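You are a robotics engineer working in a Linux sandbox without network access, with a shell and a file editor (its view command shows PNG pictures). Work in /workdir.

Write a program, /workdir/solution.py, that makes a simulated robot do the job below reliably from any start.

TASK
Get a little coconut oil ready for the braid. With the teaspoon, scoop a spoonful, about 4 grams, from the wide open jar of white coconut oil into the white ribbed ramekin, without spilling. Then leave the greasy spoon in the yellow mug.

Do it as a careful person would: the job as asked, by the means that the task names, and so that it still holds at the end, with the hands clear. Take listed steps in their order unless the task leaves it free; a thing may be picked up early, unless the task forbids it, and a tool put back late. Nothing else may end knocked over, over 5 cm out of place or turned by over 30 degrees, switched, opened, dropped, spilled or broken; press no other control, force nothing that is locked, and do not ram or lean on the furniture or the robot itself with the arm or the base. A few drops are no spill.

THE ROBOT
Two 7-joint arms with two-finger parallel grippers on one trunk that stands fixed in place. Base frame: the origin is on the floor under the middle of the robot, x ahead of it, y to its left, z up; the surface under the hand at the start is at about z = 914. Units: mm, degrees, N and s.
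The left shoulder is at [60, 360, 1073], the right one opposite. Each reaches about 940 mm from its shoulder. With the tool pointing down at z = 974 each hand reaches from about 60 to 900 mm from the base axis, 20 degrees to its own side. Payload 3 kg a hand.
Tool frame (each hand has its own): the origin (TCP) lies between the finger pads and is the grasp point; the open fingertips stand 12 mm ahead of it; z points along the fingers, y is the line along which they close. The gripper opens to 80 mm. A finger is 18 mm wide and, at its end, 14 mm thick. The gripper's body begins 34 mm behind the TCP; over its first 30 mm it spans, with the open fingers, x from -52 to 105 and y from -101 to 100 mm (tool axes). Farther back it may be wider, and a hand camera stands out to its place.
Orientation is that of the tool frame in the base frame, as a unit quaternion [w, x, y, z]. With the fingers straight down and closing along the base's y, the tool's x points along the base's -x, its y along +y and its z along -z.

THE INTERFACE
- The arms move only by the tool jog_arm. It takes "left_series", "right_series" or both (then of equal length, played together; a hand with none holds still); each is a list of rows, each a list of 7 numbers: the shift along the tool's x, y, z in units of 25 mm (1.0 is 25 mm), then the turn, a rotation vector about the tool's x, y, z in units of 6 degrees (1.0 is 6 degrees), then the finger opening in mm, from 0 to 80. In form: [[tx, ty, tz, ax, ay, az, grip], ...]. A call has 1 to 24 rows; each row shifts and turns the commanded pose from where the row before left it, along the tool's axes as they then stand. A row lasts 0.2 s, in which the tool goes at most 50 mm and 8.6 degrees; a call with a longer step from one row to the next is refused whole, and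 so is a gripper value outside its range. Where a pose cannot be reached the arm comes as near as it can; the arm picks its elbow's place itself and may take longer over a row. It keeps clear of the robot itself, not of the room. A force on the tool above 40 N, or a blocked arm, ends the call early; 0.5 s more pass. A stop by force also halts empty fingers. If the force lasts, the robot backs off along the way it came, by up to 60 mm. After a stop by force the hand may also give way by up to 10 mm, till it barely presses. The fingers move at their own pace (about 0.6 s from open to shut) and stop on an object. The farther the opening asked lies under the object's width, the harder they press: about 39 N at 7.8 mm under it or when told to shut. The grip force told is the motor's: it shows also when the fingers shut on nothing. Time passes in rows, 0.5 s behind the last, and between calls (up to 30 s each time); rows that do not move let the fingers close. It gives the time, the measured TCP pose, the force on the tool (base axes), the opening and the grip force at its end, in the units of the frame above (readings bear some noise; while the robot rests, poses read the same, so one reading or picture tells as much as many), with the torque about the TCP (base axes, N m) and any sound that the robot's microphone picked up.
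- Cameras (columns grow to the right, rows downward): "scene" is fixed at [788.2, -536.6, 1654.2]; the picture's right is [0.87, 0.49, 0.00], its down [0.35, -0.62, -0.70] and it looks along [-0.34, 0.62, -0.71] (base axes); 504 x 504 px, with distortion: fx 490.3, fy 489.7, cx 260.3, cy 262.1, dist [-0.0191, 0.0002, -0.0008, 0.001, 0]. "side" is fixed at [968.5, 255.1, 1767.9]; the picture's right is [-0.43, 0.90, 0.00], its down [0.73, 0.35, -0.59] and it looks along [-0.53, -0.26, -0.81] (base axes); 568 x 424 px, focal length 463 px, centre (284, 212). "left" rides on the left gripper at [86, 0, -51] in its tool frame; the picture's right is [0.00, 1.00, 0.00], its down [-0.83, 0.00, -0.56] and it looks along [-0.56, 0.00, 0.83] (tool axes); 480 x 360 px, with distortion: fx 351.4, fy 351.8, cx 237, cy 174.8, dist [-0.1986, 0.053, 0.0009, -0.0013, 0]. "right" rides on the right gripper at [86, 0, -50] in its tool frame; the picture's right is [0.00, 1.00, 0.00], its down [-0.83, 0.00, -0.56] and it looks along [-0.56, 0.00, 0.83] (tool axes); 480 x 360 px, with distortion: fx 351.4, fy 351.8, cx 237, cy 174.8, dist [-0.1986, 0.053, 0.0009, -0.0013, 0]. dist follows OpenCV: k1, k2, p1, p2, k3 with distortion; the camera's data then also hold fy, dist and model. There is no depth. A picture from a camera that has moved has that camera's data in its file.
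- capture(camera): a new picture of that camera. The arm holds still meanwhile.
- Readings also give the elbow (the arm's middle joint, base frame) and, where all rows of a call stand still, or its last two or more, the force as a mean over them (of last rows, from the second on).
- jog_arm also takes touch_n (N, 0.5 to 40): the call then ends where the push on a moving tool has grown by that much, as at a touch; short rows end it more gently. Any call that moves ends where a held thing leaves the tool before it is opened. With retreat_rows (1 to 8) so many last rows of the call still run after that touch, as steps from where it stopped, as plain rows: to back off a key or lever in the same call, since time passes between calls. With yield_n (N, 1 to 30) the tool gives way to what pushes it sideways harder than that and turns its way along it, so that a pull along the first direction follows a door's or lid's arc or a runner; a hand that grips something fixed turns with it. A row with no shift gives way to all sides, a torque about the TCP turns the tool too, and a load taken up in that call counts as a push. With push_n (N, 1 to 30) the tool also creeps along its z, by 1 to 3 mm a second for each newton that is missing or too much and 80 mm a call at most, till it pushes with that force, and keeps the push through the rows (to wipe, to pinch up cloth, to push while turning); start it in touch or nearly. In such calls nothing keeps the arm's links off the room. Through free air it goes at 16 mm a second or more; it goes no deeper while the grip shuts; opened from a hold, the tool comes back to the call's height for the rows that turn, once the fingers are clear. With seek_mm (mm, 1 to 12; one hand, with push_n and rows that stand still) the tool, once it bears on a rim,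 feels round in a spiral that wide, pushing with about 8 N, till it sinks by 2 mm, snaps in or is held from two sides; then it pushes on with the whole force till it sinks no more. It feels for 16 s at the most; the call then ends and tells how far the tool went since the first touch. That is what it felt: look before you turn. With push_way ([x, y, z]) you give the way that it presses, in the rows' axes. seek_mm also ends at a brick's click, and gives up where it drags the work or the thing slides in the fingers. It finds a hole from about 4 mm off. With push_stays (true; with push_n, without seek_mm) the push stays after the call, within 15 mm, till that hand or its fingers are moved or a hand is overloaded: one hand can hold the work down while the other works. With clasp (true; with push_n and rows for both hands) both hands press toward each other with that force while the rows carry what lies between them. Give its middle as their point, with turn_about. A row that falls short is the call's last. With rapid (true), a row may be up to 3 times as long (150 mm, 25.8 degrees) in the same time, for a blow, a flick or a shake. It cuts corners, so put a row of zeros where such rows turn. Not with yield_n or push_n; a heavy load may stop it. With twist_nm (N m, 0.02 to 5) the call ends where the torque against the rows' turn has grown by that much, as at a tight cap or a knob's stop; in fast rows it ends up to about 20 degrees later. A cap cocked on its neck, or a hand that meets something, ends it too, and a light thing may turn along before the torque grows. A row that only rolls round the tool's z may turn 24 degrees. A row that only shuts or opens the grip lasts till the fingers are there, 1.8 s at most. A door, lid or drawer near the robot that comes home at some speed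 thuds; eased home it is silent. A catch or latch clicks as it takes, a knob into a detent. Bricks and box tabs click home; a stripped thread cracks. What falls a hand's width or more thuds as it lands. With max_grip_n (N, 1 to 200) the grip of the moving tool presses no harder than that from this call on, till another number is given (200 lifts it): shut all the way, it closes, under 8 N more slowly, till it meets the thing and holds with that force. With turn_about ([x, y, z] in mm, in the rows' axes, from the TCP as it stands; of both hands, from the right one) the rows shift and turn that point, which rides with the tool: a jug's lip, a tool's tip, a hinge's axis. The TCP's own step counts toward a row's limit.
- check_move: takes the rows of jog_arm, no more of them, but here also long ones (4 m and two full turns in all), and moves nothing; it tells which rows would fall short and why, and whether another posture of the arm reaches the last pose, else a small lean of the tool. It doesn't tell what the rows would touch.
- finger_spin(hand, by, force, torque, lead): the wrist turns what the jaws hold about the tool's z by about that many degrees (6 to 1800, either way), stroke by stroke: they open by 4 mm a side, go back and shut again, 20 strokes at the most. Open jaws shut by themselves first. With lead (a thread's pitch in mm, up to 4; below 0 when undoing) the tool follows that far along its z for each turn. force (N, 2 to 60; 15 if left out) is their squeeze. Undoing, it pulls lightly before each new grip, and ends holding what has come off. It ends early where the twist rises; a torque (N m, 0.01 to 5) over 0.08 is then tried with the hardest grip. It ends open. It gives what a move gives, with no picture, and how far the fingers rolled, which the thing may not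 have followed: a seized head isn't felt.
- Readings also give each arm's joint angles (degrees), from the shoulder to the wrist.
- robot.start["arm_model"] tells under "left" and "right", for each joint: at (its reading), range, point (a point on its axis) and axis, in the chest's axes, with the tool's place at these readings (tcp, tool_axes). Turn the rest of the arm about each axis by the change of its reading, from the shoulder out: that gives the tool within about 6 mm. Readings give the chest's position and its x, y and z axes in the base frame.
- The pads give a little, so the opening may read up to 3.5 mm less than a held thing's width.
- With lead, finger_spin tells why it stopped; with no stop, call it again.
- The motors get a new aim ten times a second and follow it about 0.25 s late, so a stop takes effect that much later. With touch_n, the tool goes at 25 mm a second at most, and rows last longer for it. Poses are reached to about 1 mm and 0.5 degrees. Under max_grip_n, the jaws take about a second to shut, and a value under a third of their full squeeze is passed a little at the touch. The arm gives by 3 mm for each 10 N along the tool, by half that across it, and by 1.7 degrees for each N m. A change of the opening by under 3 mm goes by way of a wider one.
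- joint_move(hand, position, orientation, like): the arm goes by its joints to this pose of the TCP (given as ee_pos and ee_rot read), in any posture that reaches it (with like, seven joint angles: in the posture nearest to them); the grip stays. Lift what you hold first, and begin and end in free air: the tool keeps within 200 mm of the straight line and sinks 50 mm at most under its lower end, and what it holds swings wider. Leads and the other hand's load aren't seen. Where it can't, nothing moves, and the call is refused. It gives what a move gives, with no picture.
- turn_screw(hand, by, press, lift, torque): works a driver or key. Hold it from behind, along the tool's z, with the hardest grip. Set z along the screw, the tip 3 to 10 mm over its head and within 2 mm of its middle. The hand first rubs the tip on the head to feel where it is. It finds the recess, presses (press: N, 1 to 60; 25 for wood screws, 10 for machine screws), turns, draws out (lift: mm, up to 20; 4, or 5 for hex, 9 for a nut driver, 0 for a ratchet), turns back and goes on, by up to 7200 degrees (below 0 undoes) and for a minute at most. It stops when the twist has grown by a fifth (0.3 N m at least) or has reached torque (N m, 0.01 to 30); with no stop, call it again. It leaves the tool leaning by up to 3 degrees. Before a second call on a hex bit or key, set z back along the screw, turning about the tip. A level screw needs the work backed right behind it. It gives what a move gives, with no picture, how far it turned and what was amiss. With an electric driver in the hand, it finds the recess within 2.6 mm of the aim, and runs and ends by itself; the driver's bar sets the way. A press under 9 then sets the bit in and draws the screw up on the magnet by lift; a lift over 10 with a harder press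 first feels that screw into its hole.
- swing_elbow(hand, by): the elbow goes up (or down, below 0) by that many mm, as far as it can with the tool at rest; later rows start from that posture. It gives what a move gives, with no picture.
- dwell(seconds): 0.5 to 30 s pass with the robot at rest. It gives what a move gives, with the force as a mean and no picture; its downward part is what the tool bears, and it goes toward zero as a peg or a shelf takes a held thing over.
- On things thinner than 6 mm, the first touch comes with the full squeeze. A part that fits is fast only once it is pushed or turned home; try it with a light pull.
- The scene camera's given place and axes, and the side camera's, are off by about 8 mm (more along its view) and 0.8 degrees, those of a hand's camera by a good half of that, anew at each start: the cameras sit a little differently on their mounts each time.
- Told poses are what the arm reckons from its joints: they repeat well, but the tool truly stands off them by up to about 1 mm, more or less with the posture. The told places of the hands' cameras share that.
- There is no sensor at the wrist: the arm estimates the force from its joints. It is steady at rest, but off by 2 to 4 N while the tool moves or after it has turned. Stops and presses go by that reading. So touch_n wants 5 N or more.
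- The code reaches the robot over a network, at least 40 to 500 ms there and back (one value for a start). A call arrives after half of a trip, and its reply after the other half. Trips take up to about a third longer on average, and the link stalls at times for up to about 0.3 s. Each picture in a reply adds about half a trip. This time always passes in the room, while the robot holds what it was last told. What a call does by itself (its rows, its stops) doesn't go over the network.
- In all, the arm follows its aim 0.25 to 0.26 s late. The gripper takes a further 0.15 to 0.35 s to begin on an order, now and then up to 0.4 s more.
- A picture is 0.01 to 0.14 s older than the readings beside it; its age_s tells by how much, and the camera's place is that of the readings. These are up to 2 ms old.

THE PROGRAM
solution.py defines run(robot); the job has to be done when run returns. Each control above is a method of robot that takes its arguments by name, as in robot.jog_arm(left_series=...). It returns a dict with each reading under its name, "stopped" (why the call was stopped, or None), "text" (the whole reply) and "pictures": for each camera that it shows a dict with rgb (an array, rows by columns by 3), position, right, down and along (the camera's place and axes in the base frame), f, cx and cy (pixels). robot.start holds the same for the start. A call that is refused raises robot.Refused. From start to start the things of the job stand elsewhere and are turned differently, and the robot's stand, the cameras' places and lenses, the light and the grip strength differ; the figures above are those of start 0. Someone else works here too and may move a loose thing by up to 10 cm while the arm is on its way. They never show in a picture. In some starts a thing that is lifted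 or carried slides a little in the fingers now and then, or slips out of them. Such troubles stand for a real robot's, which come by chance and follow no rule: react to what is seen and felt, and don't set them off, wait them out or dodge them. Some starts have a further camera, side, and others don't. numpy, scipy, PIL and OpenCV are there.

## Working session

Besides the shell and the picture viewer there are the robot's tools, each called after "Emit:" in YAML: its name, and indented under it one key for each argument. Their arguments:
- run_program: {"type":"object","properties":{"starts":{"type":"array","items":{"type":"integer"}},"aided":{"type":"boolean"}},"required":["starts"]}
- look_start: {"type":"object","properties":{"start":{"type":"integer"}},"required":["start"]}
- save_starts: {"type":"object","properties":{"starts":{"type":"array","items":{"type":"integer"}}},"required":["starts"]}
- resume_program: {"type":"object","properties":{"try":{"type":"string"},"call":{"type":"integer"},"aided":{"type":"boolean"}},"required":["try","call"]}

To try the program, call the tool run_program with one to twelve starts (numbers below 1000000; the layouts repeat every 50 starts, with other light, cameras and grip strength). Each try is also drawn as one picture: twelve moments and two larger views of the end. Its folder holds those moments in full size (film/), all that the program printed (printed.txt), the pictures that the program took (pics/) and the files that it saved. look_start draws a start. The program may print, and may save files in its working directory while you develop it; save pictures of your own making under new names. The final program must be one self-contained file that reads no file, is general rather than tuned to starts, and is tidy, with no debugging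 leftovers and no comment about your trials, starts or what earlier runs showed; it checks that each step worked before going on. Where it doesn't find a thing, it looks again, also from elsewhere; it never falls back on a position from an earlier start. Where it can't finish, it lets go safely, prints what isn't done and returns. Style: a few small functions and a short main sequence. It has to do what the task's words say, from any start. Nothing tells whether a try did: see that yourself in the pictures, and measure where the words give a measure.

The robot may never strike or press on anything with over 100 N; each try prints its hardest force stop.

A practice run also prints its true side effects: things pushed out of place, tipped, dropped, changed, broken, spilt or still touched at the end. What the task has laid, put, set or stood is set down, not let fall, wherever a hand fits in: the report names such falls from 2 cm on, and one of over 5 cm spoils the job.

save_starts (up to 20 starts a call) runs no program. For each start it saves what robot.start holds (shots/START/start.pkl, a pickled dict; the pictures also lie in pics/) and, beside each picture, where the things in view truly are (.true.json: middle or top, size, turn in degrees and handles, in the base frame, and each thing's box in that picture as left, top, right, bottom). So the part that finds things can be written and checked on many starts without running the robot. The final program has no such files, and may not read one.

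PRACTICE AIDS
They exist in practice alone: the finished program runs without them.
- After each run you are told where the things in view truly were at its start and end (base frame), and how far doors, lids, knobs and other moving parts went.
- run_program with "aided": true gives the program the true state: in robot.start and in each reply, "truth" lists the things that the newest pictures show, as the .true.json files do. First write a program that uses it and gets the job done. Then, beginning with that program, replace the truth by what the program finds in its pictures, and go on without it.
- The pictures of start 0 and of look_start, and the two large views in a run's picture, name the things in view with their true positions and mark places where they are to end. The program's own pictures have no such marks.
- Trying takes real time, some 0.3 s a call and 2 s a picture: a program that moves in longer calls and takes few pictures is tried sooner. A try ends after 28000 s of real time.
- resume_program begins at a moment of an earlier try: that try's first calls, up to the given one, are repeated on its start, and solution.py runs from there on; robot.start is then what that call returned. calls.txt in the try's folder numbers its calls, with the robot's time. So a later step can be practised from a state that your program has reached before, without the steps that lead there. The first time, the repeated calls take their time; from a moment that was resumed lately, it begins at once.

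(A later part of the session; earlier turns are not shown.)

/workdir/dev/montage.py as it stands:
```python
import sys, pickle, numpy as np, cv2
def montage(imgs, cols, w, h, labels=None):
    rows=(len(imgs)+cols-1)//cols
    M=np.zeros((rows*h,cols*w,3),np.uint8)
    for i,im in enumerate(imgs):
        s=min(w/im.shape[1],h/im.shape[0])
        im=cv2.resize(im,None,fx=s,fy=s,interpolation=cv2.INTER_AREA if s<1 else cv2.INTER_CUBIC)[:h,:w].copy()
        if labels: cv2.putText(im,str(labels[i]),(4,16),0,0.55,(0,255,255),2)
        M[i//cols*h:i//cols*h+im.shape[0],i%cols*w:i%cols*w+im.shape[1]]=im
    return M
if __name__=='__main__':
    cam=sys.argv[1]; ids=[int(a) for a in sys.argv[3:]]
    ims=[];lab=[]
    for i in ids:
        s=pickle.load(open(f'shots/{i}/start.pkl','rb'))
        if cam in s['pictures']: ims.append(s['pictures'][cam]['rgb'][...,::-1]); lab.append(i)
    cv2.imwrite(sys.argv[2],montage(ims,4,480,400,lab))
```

Emit:
run_program:
  starts: [30,31,32,33,34,35,36,37,38,39]

```text
start 30: the program ran to its end; ended at 187 s after 84 calls; force stops 0; side effects: none; picture: runs/051_start30/film.png
truly, at the start (base frame, mm): teaspoon middle [598.0, 304.0, 921.0], turned -128.0 degrees; coconut oil jar middle [635.0, -104.0, 954.0], turned -86.0 degrees; oil dish middle [826.0, -283.0, 937.0], turned -70.0 degrees; mug middle [666.0, -356.0, 961.0], turned -124.0 degrees; pizza key middle [553.0, -448.0, 1092.0], slid to -0.0 (shut 0.0, open 2.0); potato key middle [574.0, -448.0, 1092.0], slid to -0.0 (shut 0.0, open 2.0); popcorn key middle [595.0, -448.0, 1092.0], slid to -0.0 (shut 0.0, open 2.0); veg key middle [553.0, -448.0, 1078.0], slid to -0.0 (shut 0.0, open 2.0); plate key middle [574.0, -448.0, 1078.0],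 slid to -0.0 (shut 0.0, open 2.0); drink key middle [595.0, -448.0, 1078.0], slid to -0.0 (shut 0.0, open 2.0); melt key middle [553.0, -448.0, 1064.0], slid to -0.0 (shut 0.0, open 2.0); soften key middle [574.0, -448.0, 1064.0], slid to -0.0 (shut 0.0, open 2.0); reheat key middle [595.0, -448.0, 1064.0], slid to -0.0 (shut 0.0, open 2.0); one minute key middle [553.0, -448.0, 1050.0], slid to -0.0 (shut 0.0, open 2.0); thirty second key middle [574.0, -448.0, 1050.0], slid to -0.0 (shut 0.0, open 2.0); ten second key middle [595.0, -448.0, 1050.0], slid to -0.0 (shut 0.0, open 2.0)
truly, at the end (base frame, mm): teaspoon middle [681.0, -353.0, 980.0], turned 109.0 degrees; coconut oil jar middle [635.0, -104.0, 954.0], turned -86.0 degrees; oil dish middle [826.0, -283.0, 937.0], turned -69.0 degrees; mug middle [666.0, -356.0, 961.0], turned -124.0 degrees; pizza key middle [553.0, -448.0, 1092.0], slid to -0.0 (shut 0.0, open 2.0); veg key middle [553.0, -448.0, 1078.0], slid to -0.0 (shut 0.0, open 2.0); potato key middle [574.0, -448.0, 1092.0], slid to -0.0 (shut 0.0, open 2.0); melt key middle [553.0, -448.0, 1064.0], slid to -0.0 (shut 0.0, open 2.0); plate key middle [574.0, -448.0, 1078.0], slid to -0.0 (shut 0.0, open 2.0); one minute key middle [553.0, -448.0, 1050.0], slid to -0.0 (shut 0.0, open 2.0); popcorn key middle [595.0, -448.0, 1092.0], slid to -0.0 (shut 0.0, open 2.0); stop key middle [594.0, -448.0, 985.0], slid to -0.0 (shut 0.0, open 2.0); door release button middle [574.0, -446.0, 956.0], slid to -0.0 (shut 0.0, open 5.0)
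truly, parts that move: pizza key slides from 0 (shut) to 2 (open) mm: -0 at the start, -0 to -0 on the way, -0 at the end; potato key slides from 0 (shut) to 2 (open) mm: -0 at the start, -0 to -0 on the way, -0 at the end; popcorn key slides from 0 (shut) to 2 (open) mm: -0 at the start, -0 to -0 on the way, -0 at the end; veg key slides from 0 (shut) to 2 (open) mm: -0 at the start, -0 to -0 on the way, -0 at the end; plate key slides from 0 (shut) to 2 (open) mm: -0 at the start, -0 to -0 on the way, -0 at the end; drink key slides from 0 (shut) to 2 (open) mm: -0 at the start, -0 to -0 on the way, -0 at the end; melt key slides from 0 (shut) to 2 (open) mm: -0 at the start, -0 to -0 on the way, -0 at the end; soften key slides from 0 (shut) to 2 (open) mm: -0 at the start, -0 to -0 on the way, -0 at the end
The spoon carries about 4.2 g of oil.
Done: a spoonful of oil in the ramekin.
Done: the spoon in the mug.

start 31: the program ran to its end; ended at 194 s after 101 calls; force stops 0; side effects: none; picture: runs/051_start31/film.png
truly, at the start (base frame, mm): teaspoon middle [651.0, 304.0, 921.0], turned 113.0 degrees; coconut oil jar middle [637.0, -116.0, 954.0], turned -164.0 degrees; oil dish middle [733.0, 13.0, 937.0], turned -57.0 degrees; mug middle [800.0, -184.0, 961.0], turned 8.0 degrees; popcorn key middle [545.0, -348.0, 1092.0], slid to -0.0 (shut 0.0, open 2.0); potato key middle [524.0, -348.0, 1092.0], slid to -0.0 (shut 0.0, open 2.0); pizza key middle [503.0, -348.0, 1092.0], slid to -0.0 (shut 0.0, open 2.0); drink key middle [545.0, -348.0, 1078.0], slid to -0.0 (shut 0.0, open 2.0); plate key middle [524.0, -348.0, 1078.0], slid to -0.0 (shut 0.0, open 2.0); veg key middle [503.0, -348.0, 1078.0], slid to -0.0 (shut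 0.0, open 2.0); reheat key middle [545.0, -348.0, 1064.0], slid to -0.0 (shut 0.0, open 2.0); soften key middle [524.0, -348.0, 1064.0], slid to -0.0 (shut 0.0, open 2.0); melt key middle [502.0, -348.0, 1064.0], slid to -0.0 (shut 0.0, open 2.0); ten second key middle [545.0, -348.0, 1050.0], slid to -0.0 (shut 0.0, open 2.0); thirty second key middle [524.0, -348.0, 1050.0], slid to -0.0 (shut 0.0, open 2.0); one minute key middle [502.0, -348.0, 1050.0], slid to -0.0 (shut 0.0, open 2.0)
truly, at the end (base frame, mm): teaspoon middle [791.0, -196.0, 980.0], turned 129.0 degrees; coconut oil jar middle [637.0, -116.0, 954.0], turned -164.0 degrees; oil dish middle [733.0, 13.0, 937.0], turned -57.0 degrees; mug middle [800.0, -184.0, 961.0], turned 8.0 degrees; door release button middle [523.0, -346.0, 956.0], slid to -0.0 (shut 0.0, open 5.0); microwave middle [709.0, -519.0, 1049.0], turned 180.0 degrees
truly, parts that move: popcorn key slides from 0 (shut) to 2 (open) mm: -0 at the start, -0 to -0 on the way, -0 at the end; potato key slides from 0 (shut) to 2 (open) mm: -0 at the start, -0 to -0 on the way, -0 at the end; pizza key slides from 0 (shut) to 2 (open) mm: -0 at the start, -0 to -0 on the way, -0 at the end; drink key slides from 0 (shut) to 2 (open) mm: -0 at the start, -0 to -0 on the way, -0 at the end; plate key slides from 0 (shut) to 2 (open) mm: -0 at the start, -0 to -0 on the way, -0 at the end; veg key slides from 0 (shut) to 2 (open) mm: -0 at the start, -0 to -0 on the way, -0 at the end; reheat key slides from 0 (shut) to 2 (open) mm: -0 at the start, -0 to -0 on the way, -0 at the end; soften key slides from 0 (shut) to 2 (open) mm: -0 at the start, -0 to -0 on the way, -0 at the end
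The spoon carries about 4.0 g of oil.
Done: a spoonful of oil in the ramekin.
Done: the spoon in the mug.

start 32: the program ran to its end; ended at 230 s after 123 calls; force stops 0; side effects: none; picture: runs/051_start32/film.png
truly, at the start (base frame, mm): teaspoon middle [539.0, 121.0, 921.0], turned -157.0 degrees; coconut oil jar middle [492.0, -232.0, 954.0], turned 50.0 degrees; oil dish middle [649.0, -181.0, 937.0], turned 51.0 degrees; mug middle [789.0, -227.0, 961.0], turned 75.0 degrees; popcorn key middle [545.0, -398.0, 1092.0], slid to -0.0 (shut 0.0, open 2.0); potato key middle [524.0, -398.0, 1092.0], slid to -0.0 (shut 0.0, open 2.0); pizza key middle [503.0, -398.0, 1092.0], slid to -0.0 (shut 0.0, open 2.0); drink key middle [545.0, -398.0, 1078.0], slid to -0.0 (shut 0.0, open 2.0); plate key middle [524.0, -398.0, 1078.0], slid to -0.0 (shut 0.0, open 2.0); veg key middle [503.0, -398.0, 1078.0], slid to -0.0 (shut 0.0, open 2.0); reheat key middle [545.0, -398.0, 1064.0], slid to -0.0 (shut 0.0, open 2.0); soften key middle [524.0, -398.0, 1064.0], slid to -0.0 (shut 0.0, open 2.0); melt key middle [503.0, -398.0, 1064.0], slid to -0.0 (shut 0.0, open 2.0); ten second key middle [545.0, -398.0, 1050.0], slid to -0.0 (shut 0.0, open 2.0); thirty second key middle [524.0, -398.0, 1050.0], slid to -0.0 (shut 0.0, open 2.0); one minute key middle [503.0, -398.0, 1050.0], slid to -0.0 (shut 0.0, open 2.0)
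truly, at the end (base frame, mm): teaspoon middle [797.0, -251.0, 981.0], turned 151.0 degrees; coconut oil jar middle [492.0, -232.0, 954.0], turned 50.0 degrees; oil dish middle [649.0, -181.0, 937.0], turned 51.0 degrees; mug middle [789.0, -227.0, 961.0], turned 75.0 degrees; pizza key middle [503.0, -398.0, 1092.0], slid to -0.0 (shut 0.0, open 2.0); veg key middle [503.0, -398.0, 1078.0], slid to -0.0 (shut 0.0, open 2.0); potato key middle [524.0, -398.0, 1092.0], slid to -0.0 (shut 0.0, open 2.0); melt key middle [503.0, -398.0, 1064.0], slid to -0.0 (shut 0.0, open 2.0); plate key middle [524.0, -398.0, 1078.0], slid to -0.0 (shut 0.0, open 2.0); popcorn key middle [545.0, -398.0, 1092.0], slid to -0.0 (shut 0.0, open 2.0); one minute key middle [503.0, -398.0, 1050.0], slid to -0.0 (shut 0.0, open 2.0); soften key middle [524.0, -398.0, 1064.0], slid to -0.0 (shut 0.0, open 2.0); drink key middle [545.0, -398.0, 1078.0], slid to -0.0 (shut 0.0, open 2.0); thirty second key middle [524.0, -398.0, 1050.0], slid to -0.0 (shut 0.0, open 2.0); reheat key middle [545.0, -398.0, 1064.0], slid to -0.0 (shut 0.0, open 2.0); ten second key middle [545.0, -398.0, 1050.0], slid to -0.0 (shut 0.0, open 2.0)
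truly, parts that move: popcorn key slides from 0 (shut) to 2 (open) mm: -0 at the start, -0 to -0 on the way, -0 at the end; potato key slides from 0 (shut) to 2 (open) mm: -0 at the start, -0 to -0 on the way, -0 at the end; pizza key slides from 0 (shut) to 2 (open) mm: -0 at the start, -0 to -0 on the way, -0 at the end; drink key slides from 0 (shut) to 2 (open) mm: -0 at the start, -0 to -0 on the way, -0 at the end; plate key slides from 0 (shut) to 2 (open) mm: -0 at the start, -0 to -0 on the way, -0 at the end; veg key slides from 0 (shut) to 2 (open) mm: -0 at the start, -0 to -0 on the way, -0 at the end; reheat key slides from 0 (shut) to 2 (open) mm: -0 at the start, -0 to -0 on the way, -0 at the end; soften key slides from 0 (shut) to 2 (open) mm: -0 at the start, -0 to -0 on the way, -0 at the end
The spoon carries about 3.3 g of oil.
Done: a spoonful of oil in the ramekin.
Done: the spoon in the mug.

start 33: the program ran to its end; ended at 191 s after 98 calls; force stops 0; side effects: none; picture: runs/051_start33/film.png
truly, at the start (base frame, mm): teaspoon middle [456.0, 291.0, 921.0], turned -167.0 degrees; coconut oil jar middle [572.0, -228.0, 954.0], turned 21.0 degrees; oil dish middle [643.0, -86.0, 937.0], turned -140.0 degrees; mug middle [721.0, -281.0, 961.0], turned 114.0 degrees; pizza key middle [503.0, -448.0, 1092.0], slid to -0.0 (shut 0.0, open 2.0); potato key middle [524.0, -448.0, 1092.0], slid to -0.0 (shut 0.0, open 2.0); veg key middle [503.0, -448.0, 1078.0], slid to -0.0 (shut 0.0, open 2.0); plate key middle [524.0, -448.0, 1078.0], slid to -0.0 (shut 0.0, open 2.0); popcorn key middle [545.0, -448.0, 1092.0], slid to -0.0 (shut 0.0, open 2.0); melt key middle [503.0, -448.0, 1064.0], slid to -0.0 (shut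 0.0, open 2.0); drink key middle [545.0, -448.0, 1078.0], slid to -0.0 (shut 0.0, open 2.0); soften key middle [524.0, -448.0, 1064.0], slid to -0.0 (shut 0.0, open 2.0); one minute key middle [503.0, -448.0, 1050.0], slid to -0.0 (shut 0.0, open 2.0); reheat key middle [545.0, -448.0, 1064.0], slid to -0.0 (shut 0.0, open 2.0); thirty second key middle [524.0, -448.0, 1050.0], slid to -0.0 (shut 0.0, open 2.0); three key middle [502.0, -448.0, 1030.0], slid to -0.0 (shut 0.0, open 2.0)
truly, at the end (base frame, mm): teaspoon middle [739.0, -309.0, 982.0], turned 132.0 degrees; coconut oil jar middle [572.0, -228.0, 954.0], turned 21.0 degrees; oil dish middle [643.0, -86.0, 937.0], turned -140.0 degrees; mug middle [721.0, -281.0, 961.0], turned 114.0 degrees; pizza key middle [503.0, -448.0, 1092.0], slid to -0.0 (shut 0.0, open 2.0); veg key middle [503.0, -448.0, 1078.0], slid to -0.0 (shut 0.0, open 2.0); potato key middle [524.0, -448.0, 1092.0], slid to -0.0 (shut 0.0, open 2.0); melt key middle [503.0, -448.0, 1064.0], slid to -0.0 (shut 0.0, open 2.0); popcorn key middle [545.0, -448.0, 1092.0], slid to -0.0 (shut 0.0, open 2.0); one minute key middle [503.0, -448.0, 1050.0], slid to -0.0 (shut 0.0, open 2.0); soften key middle [524.0, -448.0, 1064.0], slid to -0.0 (shut 0.0, open 2.0); drink key middle [545.0, -448.0, 1078.0], slid to -0.0 (shut 0.0, open 2.0); reheat key middle [545.0, -448.0, 1064.0], slid to -0.0 (shut 0.0, open 2.0); start key middle [502.0, -448.0, 985.0], slid to -0.0 (shut 0.0, open 2.0); door release button middle [524.0, -446.0, 956.0], slid to -0.0 (shut 0.0, open 5.0); harbour picture middle [413.0, -837.0, 1355.0], turned 180.0 degrees
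truly, parts that move: pizza key slides from 0 (shut) to 2 (open) mm: -0 at the start, -0 to -0 on the way, -0 at the end; potato key slides from 0 (shut) to 2 (open) mm: -0 at the start, -0 to -0 on the way, -0 at the end; veg key slides from 0 (shut) to 2 (open) mm: -0 at the start, -0 to -0 on the way, -0 at the end; plate key slides from 0 (shut) to 2 (open) mm: -0 at the start, -0 to -0 on the way, -0 at the end; popcorn key slides from 0 (shut) to 2 (open) mm: -0 at the start, -0 to -0 on the way, -0 at the end; melt key slides from 0 (shut) to 2 (open) mm: -0 at the start, -0 to -0 on the way, -0 at the end; drink key slides from 0 (shut) to 2 (open) mm: -0 at the start, -0 to -0 on the way, -0 at the end; soften key slides from 0 (shut) to 2 (open) mm: -0 at the start, -0 to -0 on the way, -0 at the end
The spoon carries about 4.0 g of oil.
Done: a spoonful of oil in the ramekin.
Done: the spoon in the mug.

start 34: the program ran to its end; ended at 284 s after 139 calls; force stops 0; side effects: none; picture: runs/051_start34/film.png
truly, at the start (base frame, mm): teaspoon middle [593.0, 52.0, 921.0], turned 144.0 degrees; coconut oil jar middle [737.0, -49.0, 954.0], turned -37.0 degrees; oil dish middle [656.0, -187.0, 937.0], turned 32.0 degrees; mug middle [807.0, -281.0, 961.0], turned -51.0 degrees; pizza key middle [553.0, -398.0, 1092.0], slid to -0.0 (shut 0.0, open 2.0); veg key middle [553.0, -398.0, 1078.0], slid to -0.0 (shut 0.0, open 2.0); potato key middle [574.0, -398.0, 1092.0], slid to -0.0 (shut 0.0, open 2.0); melt key middle [553.0, -398.0, 1064.0], slid to -0.0 (shut 0.0, open 2.0); plate key middle [574.0, -398.0, 1078.0], slid to -0.0 (shut 0.0, open 2.0); popcorn key middle [595.0, -398.0, 1092.0], slid to -0.0 (shut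 0.0, open 2.0); one minute key middle [553.0, -398.0, 1050.0], slid to -0.0 (shut 0.0, open 2.0); soften key middle [574.0, -398.0, 1064.0], slid to -0.0 (shut 0.0, open 2.0); drink key middle [595.0, -398.0, 1078.0], slid to -0.0 (shut 0.0, open 2.0); thirty second key middle [574.0, -398.0, 1050.0], slid to -0.0 (shut 0.0, open 2.0); reheat key middle [595.0, -398.0, 1064.0], slid to -0.0 (shut 0.0, open 2.0); three key middle [552.0, -398.0, 1030.0], slid to -0.0 (shut 0.0, open 2.0)
truly, at the end (base frame, mm): teaspoon middle [805.0, -279.0, 981.0], turned 129.0 degrees; coconut oil jar middle [737.0, -49.0, 954.0], turned -37.0 degrees; oil dish middle [656.0, -187.0, 937.0], turned 32.0 degrees; mug middle [807.0, -281.0, 961.0], turned -51.0 degrees; pizza key middle [553.0, -398.0, 1092.0], slid to -0.0 (shut 0.0, open 2.0); veg key middle [553.0, -398.0, 1078.0], slid to -0.0 (shut 0.0, open 2.0); potato key middle [574.0, -398.0, 1092.0], slid to -0.0 (shut 0.0, open 2.0); melt key middle [553.0, -398.0, 1064.0], slid to -0.0 (shut 0.0, open 2.0); plate key middle [574.0, -398.0, 1078.0], slid to -0.0 (shut 0.0, open 2.0); one minute key middle [553.0, -398.0, 1050.0], slid to -0.0 (shut 0.0, open 2.0); popcorn key middle [595.0, -398.0, 1092.0], slid to -0.0 (shut 0.0, open 2.0); soften key middle [574.0, -398.0, 1064.0], slid to -0.0 (shut 0.0, open 2.0); drink key middle [595.0, -398.0, 1078.0], slid to -0.0 (shut 0.0, open 2.0); thirty second key middle [574.0, -398.0, 1050.0], slid to -0.0 (shut 0.0, open 2.0); reheat key middle [595.0, -398.0, 1064.0], slid to -0.0 (shut 0.0, open 2.0); two key middle [574.0, -398.0, 1030.0], slid to -0.0 (shut 0.0, open 2.0)
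truly, parts that move: pizza key slides from 0 (shut) to 2 (open) mm: -0 at the start, -0 to -0 on the way, -0 at the end; veg key slides from 0 (shut) to 2 (open) mm: -0 at the start, -0 to -0 on the way, -0 at the end; potato key slides from 0 (shut) to 2 (open) mm: -0 at the start, -0 to -0 on the way, -0 at the end; melt key slides from 0 (shut) to 2 (open) mm: -0 at the start, -0 to -0 on the way, -0 at the end; plate key slides from 0 (shut) to 2 (open) mm: -0 at the start, -0 to -0 on the way, -0 at the end; popcorn key slides from 0 (shut) to 2 (open) mm: -0 at the start, -0 to -0 on the way, -0 at the end; one minute key slides from 0 (shut) to 2 (open) mm: -0 at the start, -0 to -0 on the way, -0 at the end; soften key slides from 0 (shut) to 2 (open) mm: -0 at the start, -0 to -0 on the way, -0 at the end
The spoon carries about 3.9 g of oil.
Done: a spoonful of oil in the ramekin.
Done: the spoon in the mug.

start 35: the program ran to its end; ended at 155 s after 66 calls; force stops 0; side effects: none; picture: runs/051_start35/film.png
truly, at the start (base frame, mm): teaspoon middle [584.0, 266.0, 921.0], turned 123.0 degrees; coconut oil jar middle [515.0, -63.0, 954.0], turned -52.0 degrees; oil dish middle [660.0, -207.0, 937.0], turned -142.0 degrees; mug middle [798.0, -370.0, 961.0], turned -27.0 degrees; pizza key middle [553.0, -448.0, 1092.0], slid to -0.0 (shut 0.0, open 2.0); potato key middle [574.0, -448.0, 1092.0], slid to -0.0 (shut 0.0, open 2.0); veg key middle [553.0, -448.0, 1078.0], slid to -0.0 (shut 0.0, open 2.0); popcorn key middle [595.0, -448.0, 1092.0], slid to -0.0 (shut 0.0, open 2.0); plate key middle [574.0, -448.0, 1078.0], slid to -0.0 (shut 0.0, open 2.0); melt key middle [552.0, -448.0, 1064.0], slid to -0.0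 (shut 0.0, open 2.0); drink key middle [595.0, -448.0, 1078.0], slid to -0.0 (shut 0.0, open 2.0); soften key middle [574.0, -448.0, 1064.0], slid to -0.0 (shut 0.0, open 2.0); one minute key middle [552.0, -448.0, 1050.0], slid to -0.0 (shut 0.0, open 2.0); reheat key middle [595.0, -448.0, 1064.0], slid to -0.0 (shut 0.0, open 2.0); thirty second key middle [574.0, -448.0, 1050.0], slid to -0.0 (shut 0.0, open 2.0); ten second key middle [595.0, -448.0, 1050.0], slid to -0.0 (shut 0.0, open 2.0)
truly, at the end (base frame, mm): teaspoon middle [787.0, -372.0, 980.0], turned 123.0 degrees; coconut oil jar middle [515.0, -63.0, 954.0], turned -52.0 degrees; oil dish middle [660.0, -207.0, 937.0], turned -142.0 degrees; mug middle [798.0, -370.0, 961.0], turned -27.0 degrees; pizza key middle [553.0, -448.0, 1092.0], slid to -0.0 (shut 0.0, open 2.0); veg key middle [553.0, -448.0, 1078.0], slid to -0.0 (shut 0.0, open 2.0); potato key middle [574.0, -448.0, 1092.0], slid to -0.0 (shut 0.0, open 2.0); melt key middle [552.0, -448.0, 1064.0], slid to -0.0 (shut 0.0, open 2.0); plate key middle [574.0, -448.0, 1078.0], slid to -0.0 (shut 0.0, open 2.0); one minute key middle [552.0, -448.0, 1050.0], slid to -0.0 (shut 0.0, open 2.0); popcorn key middle [595.0, -448.0, 1092.0], slid to -0.0 (shut 0.0, open 2.0); soften key middle [574.0, -448.0, 1064.0], slid to -0.0 (shut 0.0, open 2.0); drink key middle [595.0, -448.0, 1078.0], slid to -0.0 (shut 0.0, open 2.0); thirty second key middle [574.0, -448.0, 1050.0], slid to -0.0 (shut 0.0, open 2.0); reheat key middle [595.0, -448.0, 1064.0], slid to -0.0 (shut 0.0, open 2.0); ten second key middle [595.0, -448.0, 1050.0], slid to -0.0 (shut 0.0, open 2.0)
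truly, parts that move: pizza key slides from 0 (shut) to 2 (open) mm: -0 at the start, -0 to -0 on the way, -0 at the end; potato key slides from 0 (shut) to 2 (open) mm: -0 at the start, -0 to -0 on the way, -0 at the end; veg key slides from 0 (shut) to 2 (open) mm: -0 at the start, -0 to -0 on the way, -0 at the end; popcorn key slides from 0 (shut) to 2 (open) mm: -0 at the start, -0 to -0 on the way, -0 at the end; plate key slides from 0 (shut) to 2 (open) mm: -0 at the start, -0 to -0 on the way, -0 at the end; melt key slides from 0 (shut) to 2 (open) mm: -0 at the start, -0 to -0 on the way, -0 at the end; drink key slides from 0 (shut) to 2 (open) mm: -0 at the start, -0 to -0 on the way, -0 at the end; soften key slides from 0 (shut) to 2 (open) mm: -0 at the start, -0 to -0 on the way, -0 at the end
The spoon carries about 4.2 g of oil.
Done: a spoonful of oil in the ramekin.
Done: the spoon in the mug.

start 36: the program ran to its end; ended at 140 s after 67 calls; force stops 0; side effects: none; picture: runs/051_start36/film.png
truly, at the start (base frame, mm): teaspoon middle [408.0, 152.0, 921.0], turned 168.0 degrees; coconut oil jar middle [598.0, 18.0, 954.0], turned 17.0 degrees; oil dish middle [490.0, -111.0, 937.0], turned -3.0 degrees; mug middle [654.0, -110.0, 961.0], turned 161.0 degrees; popcorn key middle [495.0, -398.0, 1092.0], slid to -0.0 (shut 0.0, open 2.0); microwave door middle [700.0, -411.0, 1055.0], turned to -0.0 degrees (shut 0.0, open 100.0); drink key middle [495.0, -398.0, 1078.0], slid to -0.0 (shut 0.0, open 2.0); potato key middle [474.0, -398.0, 1092.0], slid to -0.0 (shut 0.0, open 2.0); reheat key middle [495.0, -398.0, 1064.0], slid to -0.0 (shut 0.0, open 2.0); plate key middle [474.0, -398.0, 1078.0],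 slid to -0.0 (shut 0.0, open 2.0); pizza key middle [453.0, -398.0, 1092.0], slid to -0.0 (shut 0.0, open 2.0); ten second key middle [495.0, -398.0, 1050.0], slid to -0.0 (shut 0.0, open 2.0); soften key middle [474.0, -398.0, 1064.0], slid to -0.0 (shut 0.0, open 2.0); veg key middle [453.0, -398.0, 1078.0], slid to -0.0 (shut 0.0, open 2.0); thirty second key middle [474.0, -398.0, 1050.0], slid to -0.0 (shut 0.0, open 2.0); melt key middle [452.0, -398.0, 1064.0], slid to -0.0 (shut 0.0, open 2.0)
truly, at the end (base frame, mm): teaspoon middle [667.0, -99.0, 983.0], turned -80.0 degrees; coconut oil jar middle [598.0, 18.0, 954.0], turned 17.0 degrees; oil dish middle [490.0, -111.0, 937.0], turned -3.0 degrees; mug middle [654.0, -110.0, 961.0], turned 161.0 degrees; pizza key middle [453.0, -398.0, 1092.0], slid to -0.0 (shut 0.0, open 2.0); potato key middle [474.0, -398.0, 1092.0], slid to -0.0 (shut 0.0, open 2.0); veg key middle [453.0, -398.0, 1078.0], slid to -0.0 (shut 0.0, open 2.0); plate key middle [474.0, -398.0, 1078.0], slid to -0.0 (shut 0.0, open 2.0); popcorn key middle [495.0, -398.0, 1092.0], slid to -0.0 (shut 0.0, open 2.0); melt key middle [452.0, -398.0, 1064.0], slid to -0.0 (shut 0.0, open 2.0); drink key middle [495.0, -398.0, 1078.0], slid to -0.0 (shut 0.0, open 2.0); soften key middle [474.0, -398.0, 1064.0], slid to -0.0 (shut 0.0, open 2.0); one minute key middle [452.0, -398.0, 1050.0], slid to -0.0 (shut 0.0, open 2.0); thirty second key middle [474.0, -398.0, 1050.0], slid to -0.0 (shut 0.0, open 2.0); reheat key middle [495.0, -398.0, 1064.0], slid to -0.0 (shut 0.0, open 2.0); ten second key middle [495.0, -398.0, 1050.0], slid to -0.0 (shut 0.0, open 2.0)
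truly, parts that move: popcorn key slides from 0 (shut) to 2 (open) mm: -0 at the start, -0 to -0 on the way, -0 at the end; microwave door turns from 0 (shut) to 100 (open) degrees: -0 at the start, -0 to -0 on the way, -0 at the end; drink key slides from 0 (shut) to 2 (open) mm: -0 at the start, -0 to -0 on the way, -0 at the end; potato key slides from 0 (shut) to 2 (open) mm: -0 at the start, -0 to -0 on the way, -0 at the end; reheat key slides from 0 (shut) to 2 (open) mm: -0 at the start, -0 to -0 on the way, -0 at the end; plate key slides from 0 (shut) to 2 (open) mm: -0 at the start, -0 to -0 on the way, -0 at the end; pizza key slides from 0 (shut) to 2 (open) mm: -0 at the start, -0 to -0 on the way, -0 at the end; ten second key slides from 0 (shut) to 2 (open) mm: -0 at the start, -0 to -0 on the way, -0 at the end
The spoon carries about 4.5 g of oil.
Done: a spoonful of oil in the ramekin.
Done: the spoon in the mug.

start 37: the program ran to its end; ended at 345 s after 190 calls; force stops 0; side effects: none; picture: runs/051_start37/film.png
truly, at the start (base frame, mm): teaspoon middle [513.0, 241.0, 921.0], turned 80.0 degrees; coconut oil jar middle [742.0, 58.0, 954.0], turned 167.0 degrees; oil dish middle [609.0, -71.0, 937.0], turned 107.0 degrees; mug middle [781.0, -233.0, 961.0], turned 100.0 degrees; popcorn key middle [545.0, -348.0, 1092.0], slid to -0.0 (shut 0.0, open 2.0); potato key middle [524.0, -348.0, 1092.0], slid to -0.0 (shut 0.0, open 2.0); pizza key middle [503.0, -348.0, 1092.0], slid to -0.0 (shut 0.0, open 2.0); drink key middle [545.0, -348.0, 1078.0], slid to -0.0 (shut 0.0, open 2.0); plate key middle [524.0, -348.0, 1078.0], slid to -0.0 (shut 0.0, open 2.0); veg key middle [503.0, -348.0, 1078.0],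 slid to -0.0 (shut 0.0, open 2.0); reheat key middle [545.0, -348.0, 1064.0], slid to -0.0 (shut 0.0, open 2.0); soften key middle [524.0, -348.0, 1064.0], slid to -0.0 (shut 0.0, open 2.0); melt key middle [503.0, -348.0, 1064.0], slid to -0.0 (shut 0.0, open 2.0); ten second key middle [545.0, -348.0, 1050.0], slid to -0.0 (shut 0.0, open 2.0); thirty second key middle [524.0, -348.0, 1050.0], slid to -0.0 (shut 0.0, open 2.0); one minute key middle [503.0, -348.0, 1050.0], slid to -0.0 (shut 0.0, open 2.0)
truly, at the end (base frame, mm): teaspoon middle [793.0, -262.0, 981.0], turned 128.0 degrees; coconut oil jar middle [742.0, 58.0, 954.0], turned 167.0 degrees; oil dish middle [609.0, -71.0, 937.0], turned 107.0 degrees; mug middle [781.0, -233.0, 961.0], turned 100.0 degrees; potato key middle [524.0, -348.0, 1092.0], slid to -0.0 (shut 0.0, open 2.0); harbour picture middle [413.0, -737.0, 1355.0], turned 180.0 degrees; door release button middle [524.0, -346.0, 956.0], slid to -0.0 (shut 0.0, open 5.0); microwave middle [709.0, -519.0, 1049.0], turned -180.0 degrees
truly, parts that move: popcorn key slides from 0 (shut) to 2 (open) mm: -0 at the start, -0 to -0 on the way, -0 at the end; potato key slides from 0 (shut) to 2 (open) mm: -0 at the start, -0 to -0 on the way, -0 at the end; pizza key slides from 0 (shut) to 2 (open) mm: -0 at the start, -0 to -0 on the way, -0 at the end; drink key slides from 0 (shut) to 2 (open) mm: -0 at the start, -0 to -0 on the way, -0 at the end; plate key slides from 0 (shut) to 2 (open) mm: -0 at the start, -0 to -0 on the way, -0 at the end; veg key slides from 0 (shut) to 2 (open) mm: -0 at the start, -0 to -0 on the way, -0 at the end; reheat key slides from 0 (shut) to 2 (open) mm: -0 at the start, -0 to -0 on the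 way, -0 at the end; soften key slides from 0 (shut) to 2 (open) mm: -0 at the start, -0 to -0 on the way, -0 at the end
The spoon carries about 3.7 g of oil.
Done: a spoonful of oil in the ramekin.
Done: the spoon in the mug.

start 38: the program ran to its end; ended at 196 s after 94 calls; force stops 0; side effects: none; picture: runs/051_start38/film.png
truly, at the start (base frame, mm): teaspoon middle [607.0, 348.0, 921.0], turned 75.0 degrees; coconut oil jar middle [606.0, -47.0, 954.0], turned -155.0 degrees; oil dish middle [804.0, 53.0, 937.0], turned 44.0 degrees; mug middle [819.0, -247.0, 961.0], turned -86.0 degrees; pizza key middle [553.0, -348.0, 1092.0], slid to -0.0 (shut 0.0, open 2.0); potato key middle [574.0, -348.0, 1092.0], slid to -0.0 (shut 0.0, open 2.0); popcorn key middle [595.0, -348.0, 1092.0], slid to -0.0 (shut 0.0, open 2.0); veg key middle [553.0, -348.0, 1078.0], slid to -0.0 (shut 0.0, open 2.0); plate key middle [574.0, -348.0, 1078.0], slid to -0.0 (shut 0.0, open 2.0); drink key middle [595.0, -348.0, 1078.0], slid to -0.0 (shut 0.0, open 2.0); melt key middle [552.0, -348.0, 1064.0], slid to -0.0 (shut 0.0, open 2.0); soften key middle [574.0, -348.0, 1064.0], slid to -0.0 (shut 0.0, open 2.0); reheat key middle [595.0, -348.0, 1064.0], slid to -0.0 (shut 0.0, open 2.0); one minute key middle [552.0, -348.0, 1050.0], slid to -0.0 (shut 0.0, open 2.0); thirty second key middle [574.0, -348.0, 1050.0], slid to -0.0 (shut 0.0, open 2.0); ten second key middle [595.0, -348.0, 1050.0], slid to -0.0 (shut 0.0, open 2.0)
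truly, at the end (base frame, mm): teaspoon middle [829.0, -236.0, 980.0], turned 141.0 degrees; coconut oil jar middle [606.0, -47.0, 954.0], turned -155.0 degrees; oil dish middle [804.0, 53.0, 937.0], turned 44.0 degrees; mug middle [819.0, -247.0, 961.0], turned -86.0 degrees; pizza key middle [553.0, -348.0, 1092.0], slid to -0.0 (shut 0.0, open 2.0); potato key middle [574.0, -348.0, 1092.0], slid to -0.0 (shut 0.0, open 2.0); popcorn key middle [595.0, -348.0, 1092.0], slid to -0.0 (shut 0.0, open 2.0); harbour picture middle [463.0, -737.0, 1355.0], turned 180.0 degrees; start key middle [552.0, -348.0, 985.0], slid to -0.0 (shut 0.0, open 2.0); stop key middle [594.0, -348.0, 985.0], slid to -0.0 (shut 0.0, open 2.0); door release button middle [573.0, -346.0, 956.0], slid to -0.0 (shut 0.0, open 5.0)
truly, parts that move: pizza key slides from 0 (shut) to 2 (open) mm: -0 at the start, -0 to -0 on the way, -0 at the end; potato key slides from 0 (shut) to 2 (open) mm: -0 at the start, -0 to -0 on the way, -0 at the end; popcorn key slides from 0 (shut) to 2 (open) mm: -0 at the start, -0 to -0 on the way, -0 at the end; veg key slides from 0 (shut) to 2 (open) mm: -0 at the start, -0 to -0 on the way, -0 at the end; plate key slides from 0 (shut) to 2 (open) mm: -0 at the start, -0 to -0 on the way, -0 at the end; drink key slides from 0 (shut) to 2 (open) mm: -0 at the start, -0 to -0 on the way, -0 at the end; melt key slides from 0 (shut) to 2 (open) mm: -0 at the start, -0 to -0 on the way, -0 at the end; soften key slides from 0 (shut) to 2 (open) mm: -0 at the start, -0 to -0 on the way, -0 at the end
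The spoon carries about 4.1 g of oil.
Done: a spoonful of oil in the ramekin.
Done: the spoon in the mug.

start 39: the program ran to its end; ended at 293 s after 160 calls; force stops 0; side effects: none; picture: runs/051_start39/film.png
truly, at the start (base frame, mm): teaspoon middle [701.0, 442.0, 921.0], turned 110.0 degrees; coconut oil jar middle [491.0, 17.0, 954.0], turned 14.0 degrees; oil dish middle [832.0, -31.0, 937.0], turned 47.0 degrees; mug middle [747.0, -178.0, 961.0], turned 56.0 degrees; pizza key middle [553.0, -398.0, 1092.0], slid to -0.0 (shut 0.0, open 2.0); potato key middle [574.0, -398.0, 1092.0], slid to -0.0 (shut 0.0, open 2.0); popcorn key middle [595.0, -398.0, 1092.0], slid to -0.0 (shut 0.0, open 2.0); plate key middle [574.0, -398.0, 1078.0], slid to -0.0 (shut 0.0, open 2.0); melt key middle [552.0, -398.0, 1064.0], slid to -0.0 (shut 0.0, open 2.0); drink key middle [595.0, -398.0, 1078.0], slid to -0.0 (shut 0.0, open 2.0); soften key middle [574.0, -398.0, 1064.0], slid to -0.0 (shut 0.0, open 2.0); one minute key middle [552.0, -398.0, 1050.0], slid to -0.0 (shut 0.0, open 2.0); reheat key middle [595.0, -398.0, 1064.0], slid to -0.0 (shut 0.0, open 2.0); thirty second key middle [574.0, -398.0, 1050.0], slid to -0.0 (shut 0.0, open 2.0); ten second key middle [595.0, -398.0, 1050.0], slid to -0.0 (shut 0.0, open 2.0); three key middle [552.0, -398.0, 1030.0], slid to -0.0 (shut 0.0, open 2.0)
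truly, at the end (base frame, mm): teaspoon middle [745.0, -202.0, 980.0], turned 138.0 degrees; coconut oil jar middle [491.0, 17.0, 954.0], turned 14.0 degrees; oil dish middle [832.0, -31.0, 937.0], turned 47.0 degrees; mug middle [747.0, -178.0, 961.0], turned 56.0 degrees; pizza key middle [553.0, -398.0, 1092.0], slid to -0.0 (shut 0.0, open 2.0); potato key middle [574.0, -398.0, 1092.0], slid to -0.0 (shut 0.0, open 2.0); popcorn key middle [595.0, -398.0, 1092.0], slid to -0.0 (shut 0.0, open 2.0); door release button middle [573.0, -396.0, 956.0], slid to -0.0 (shut 0.0, open 5.0)
truly, parts that move: pizza key slides from 0 (shut) to 2 (open) mm: -0 at the start, -0 to -0 on the way, -0 at the end; potato key slides from 0 (shut) to 2 (open) mm: -0 at the start, -0 to -0 on the way, -0 at the end; popcorn key slides from 0 (shut) to 2 (open) mm: -0 at the start, -0 to -0 on the way, -0 at the end; plate key slides from 0 (shut) to 2 (open) mm: -0 at the start, -0 to -0 on the way, -0 at the end; melt key slides from 0 (shut) to 2 (open) mm: -0 at the start, -0 to -0 on the way, -0 at the end; drink key slides from 0 (shut) to 2 (open) mm: -0 at the start, -0 to -0 on the way, -0 at the end; soften key slides from 0 (shut) to 2 (open) mm: -0 at the start, -0 to -0 on the way, -0 at the end; one minute key slides from 0 (shut) to 2 (open) mm: -0 at the start, -0 to -0 on the way, -0 at the end
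The spoon carries about 3.9 g of oil.
Done: a spoonful of oil in the ramekin.
Done: the spoon in the mug.
```

```bash
cd /workdir; cat dev/ends.py dev/pm.py; python dev/ends.py 051; grep -c dwell runs/051*/calls.txt | tr '\n' ' '; ls runs/051_start30/pics | tr '\n' ' '
```

```text
import sys,glob,cv2
sys.path.insert(0,'dev')
from montage import montage
ds=sorted(sum((glob.glob(f'runs/{a}*') for a in sys.argv[1:]),[]))
ims=[cv2.imread(sorted(glob.glob(d+'/film/11_*.png'))[-1]) for d in ds]
print(ims[0].shape)
ims=[im[:,(im.shape[1]-im.shape[0])//2:][:,:im.shape[0]][im.shape[0]//4:] for im in ims]
cv2.imwrite('tmp/e.png',montage(ims,3,660,495,[d[5:] for d in ds]))
"""montage of a run's own pictures: cols scale run:lo-hi ..."""
import sys,glob,os,cv2
sys.path.insert(0,'dev')
from montage import montage
cols=int(sys.argv[1]); sc=float(sys.argv[2]); ims=[];lab=[]
for a in sys.argv[3:]:
    d,r=a.split(':'); fs=sorted(f for f in glob.glob('runs/'+d.replace('_','_start')+'/pics/*.png') if not os.path.basename(f).startswith('000'))
    if r.startswith('last'): fs=fs[-int(r[4:]):]
    else:
        R=[[int(x) for x in p.split('-')] for p in r.split(',')]
        fs=[f for f in fs if any(p[0]<=int(os.path.basename(f)[:3])<=p[-1] for p in R)]
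    for f in fs: ims.append(cv2.imread(f)); lab.append(d+' '+os.path.basename(f)[:5])
cv2.imwrite('tmp/m.png',montage(ims,cols,int(480*sc),int(360*sc),lab))
(400, 640, 3)
runs/051_start30/calls.txt:1 runs/051_start31/calls.txt:1 runs/051_start32/calls.txt:3 runs/051_start33/calls.txt:1 runs/051_start34/calls.txt:2 runs/051_start35/calls.txt:1 runs/051_start36/calls.txt:1 runs/051_start37/calls.txt:3 runs/051_start38/calls.txt:2 runs/051_start39/calls.txt:1 000_left.json 000_left.png 000_right.json 000_right.png 000_scene.json 000_scene.png 000_side.json 000_side.png 004_left.json 004_left.png 008_left.json 008_left.png 011_left.json 011_left.png 016_right.json 016_right.png 020_right.json 020_right.png 023_right.json 023_right.png 028_left.json 028_left.png 031_left.json 031_left.png 046_right.json 046_right.png 049_right.json 049_right.png 056_right.json 056_right.png 057_right.json 057_right.png 066_right.json 066_right.png 070_right.json 070_right.png 071_right.json 071_right.png 086_right.json 086_right.png 090_right.json 090_right.png 091_right.json 091_right.png 103_right.json 103_right.png 
```

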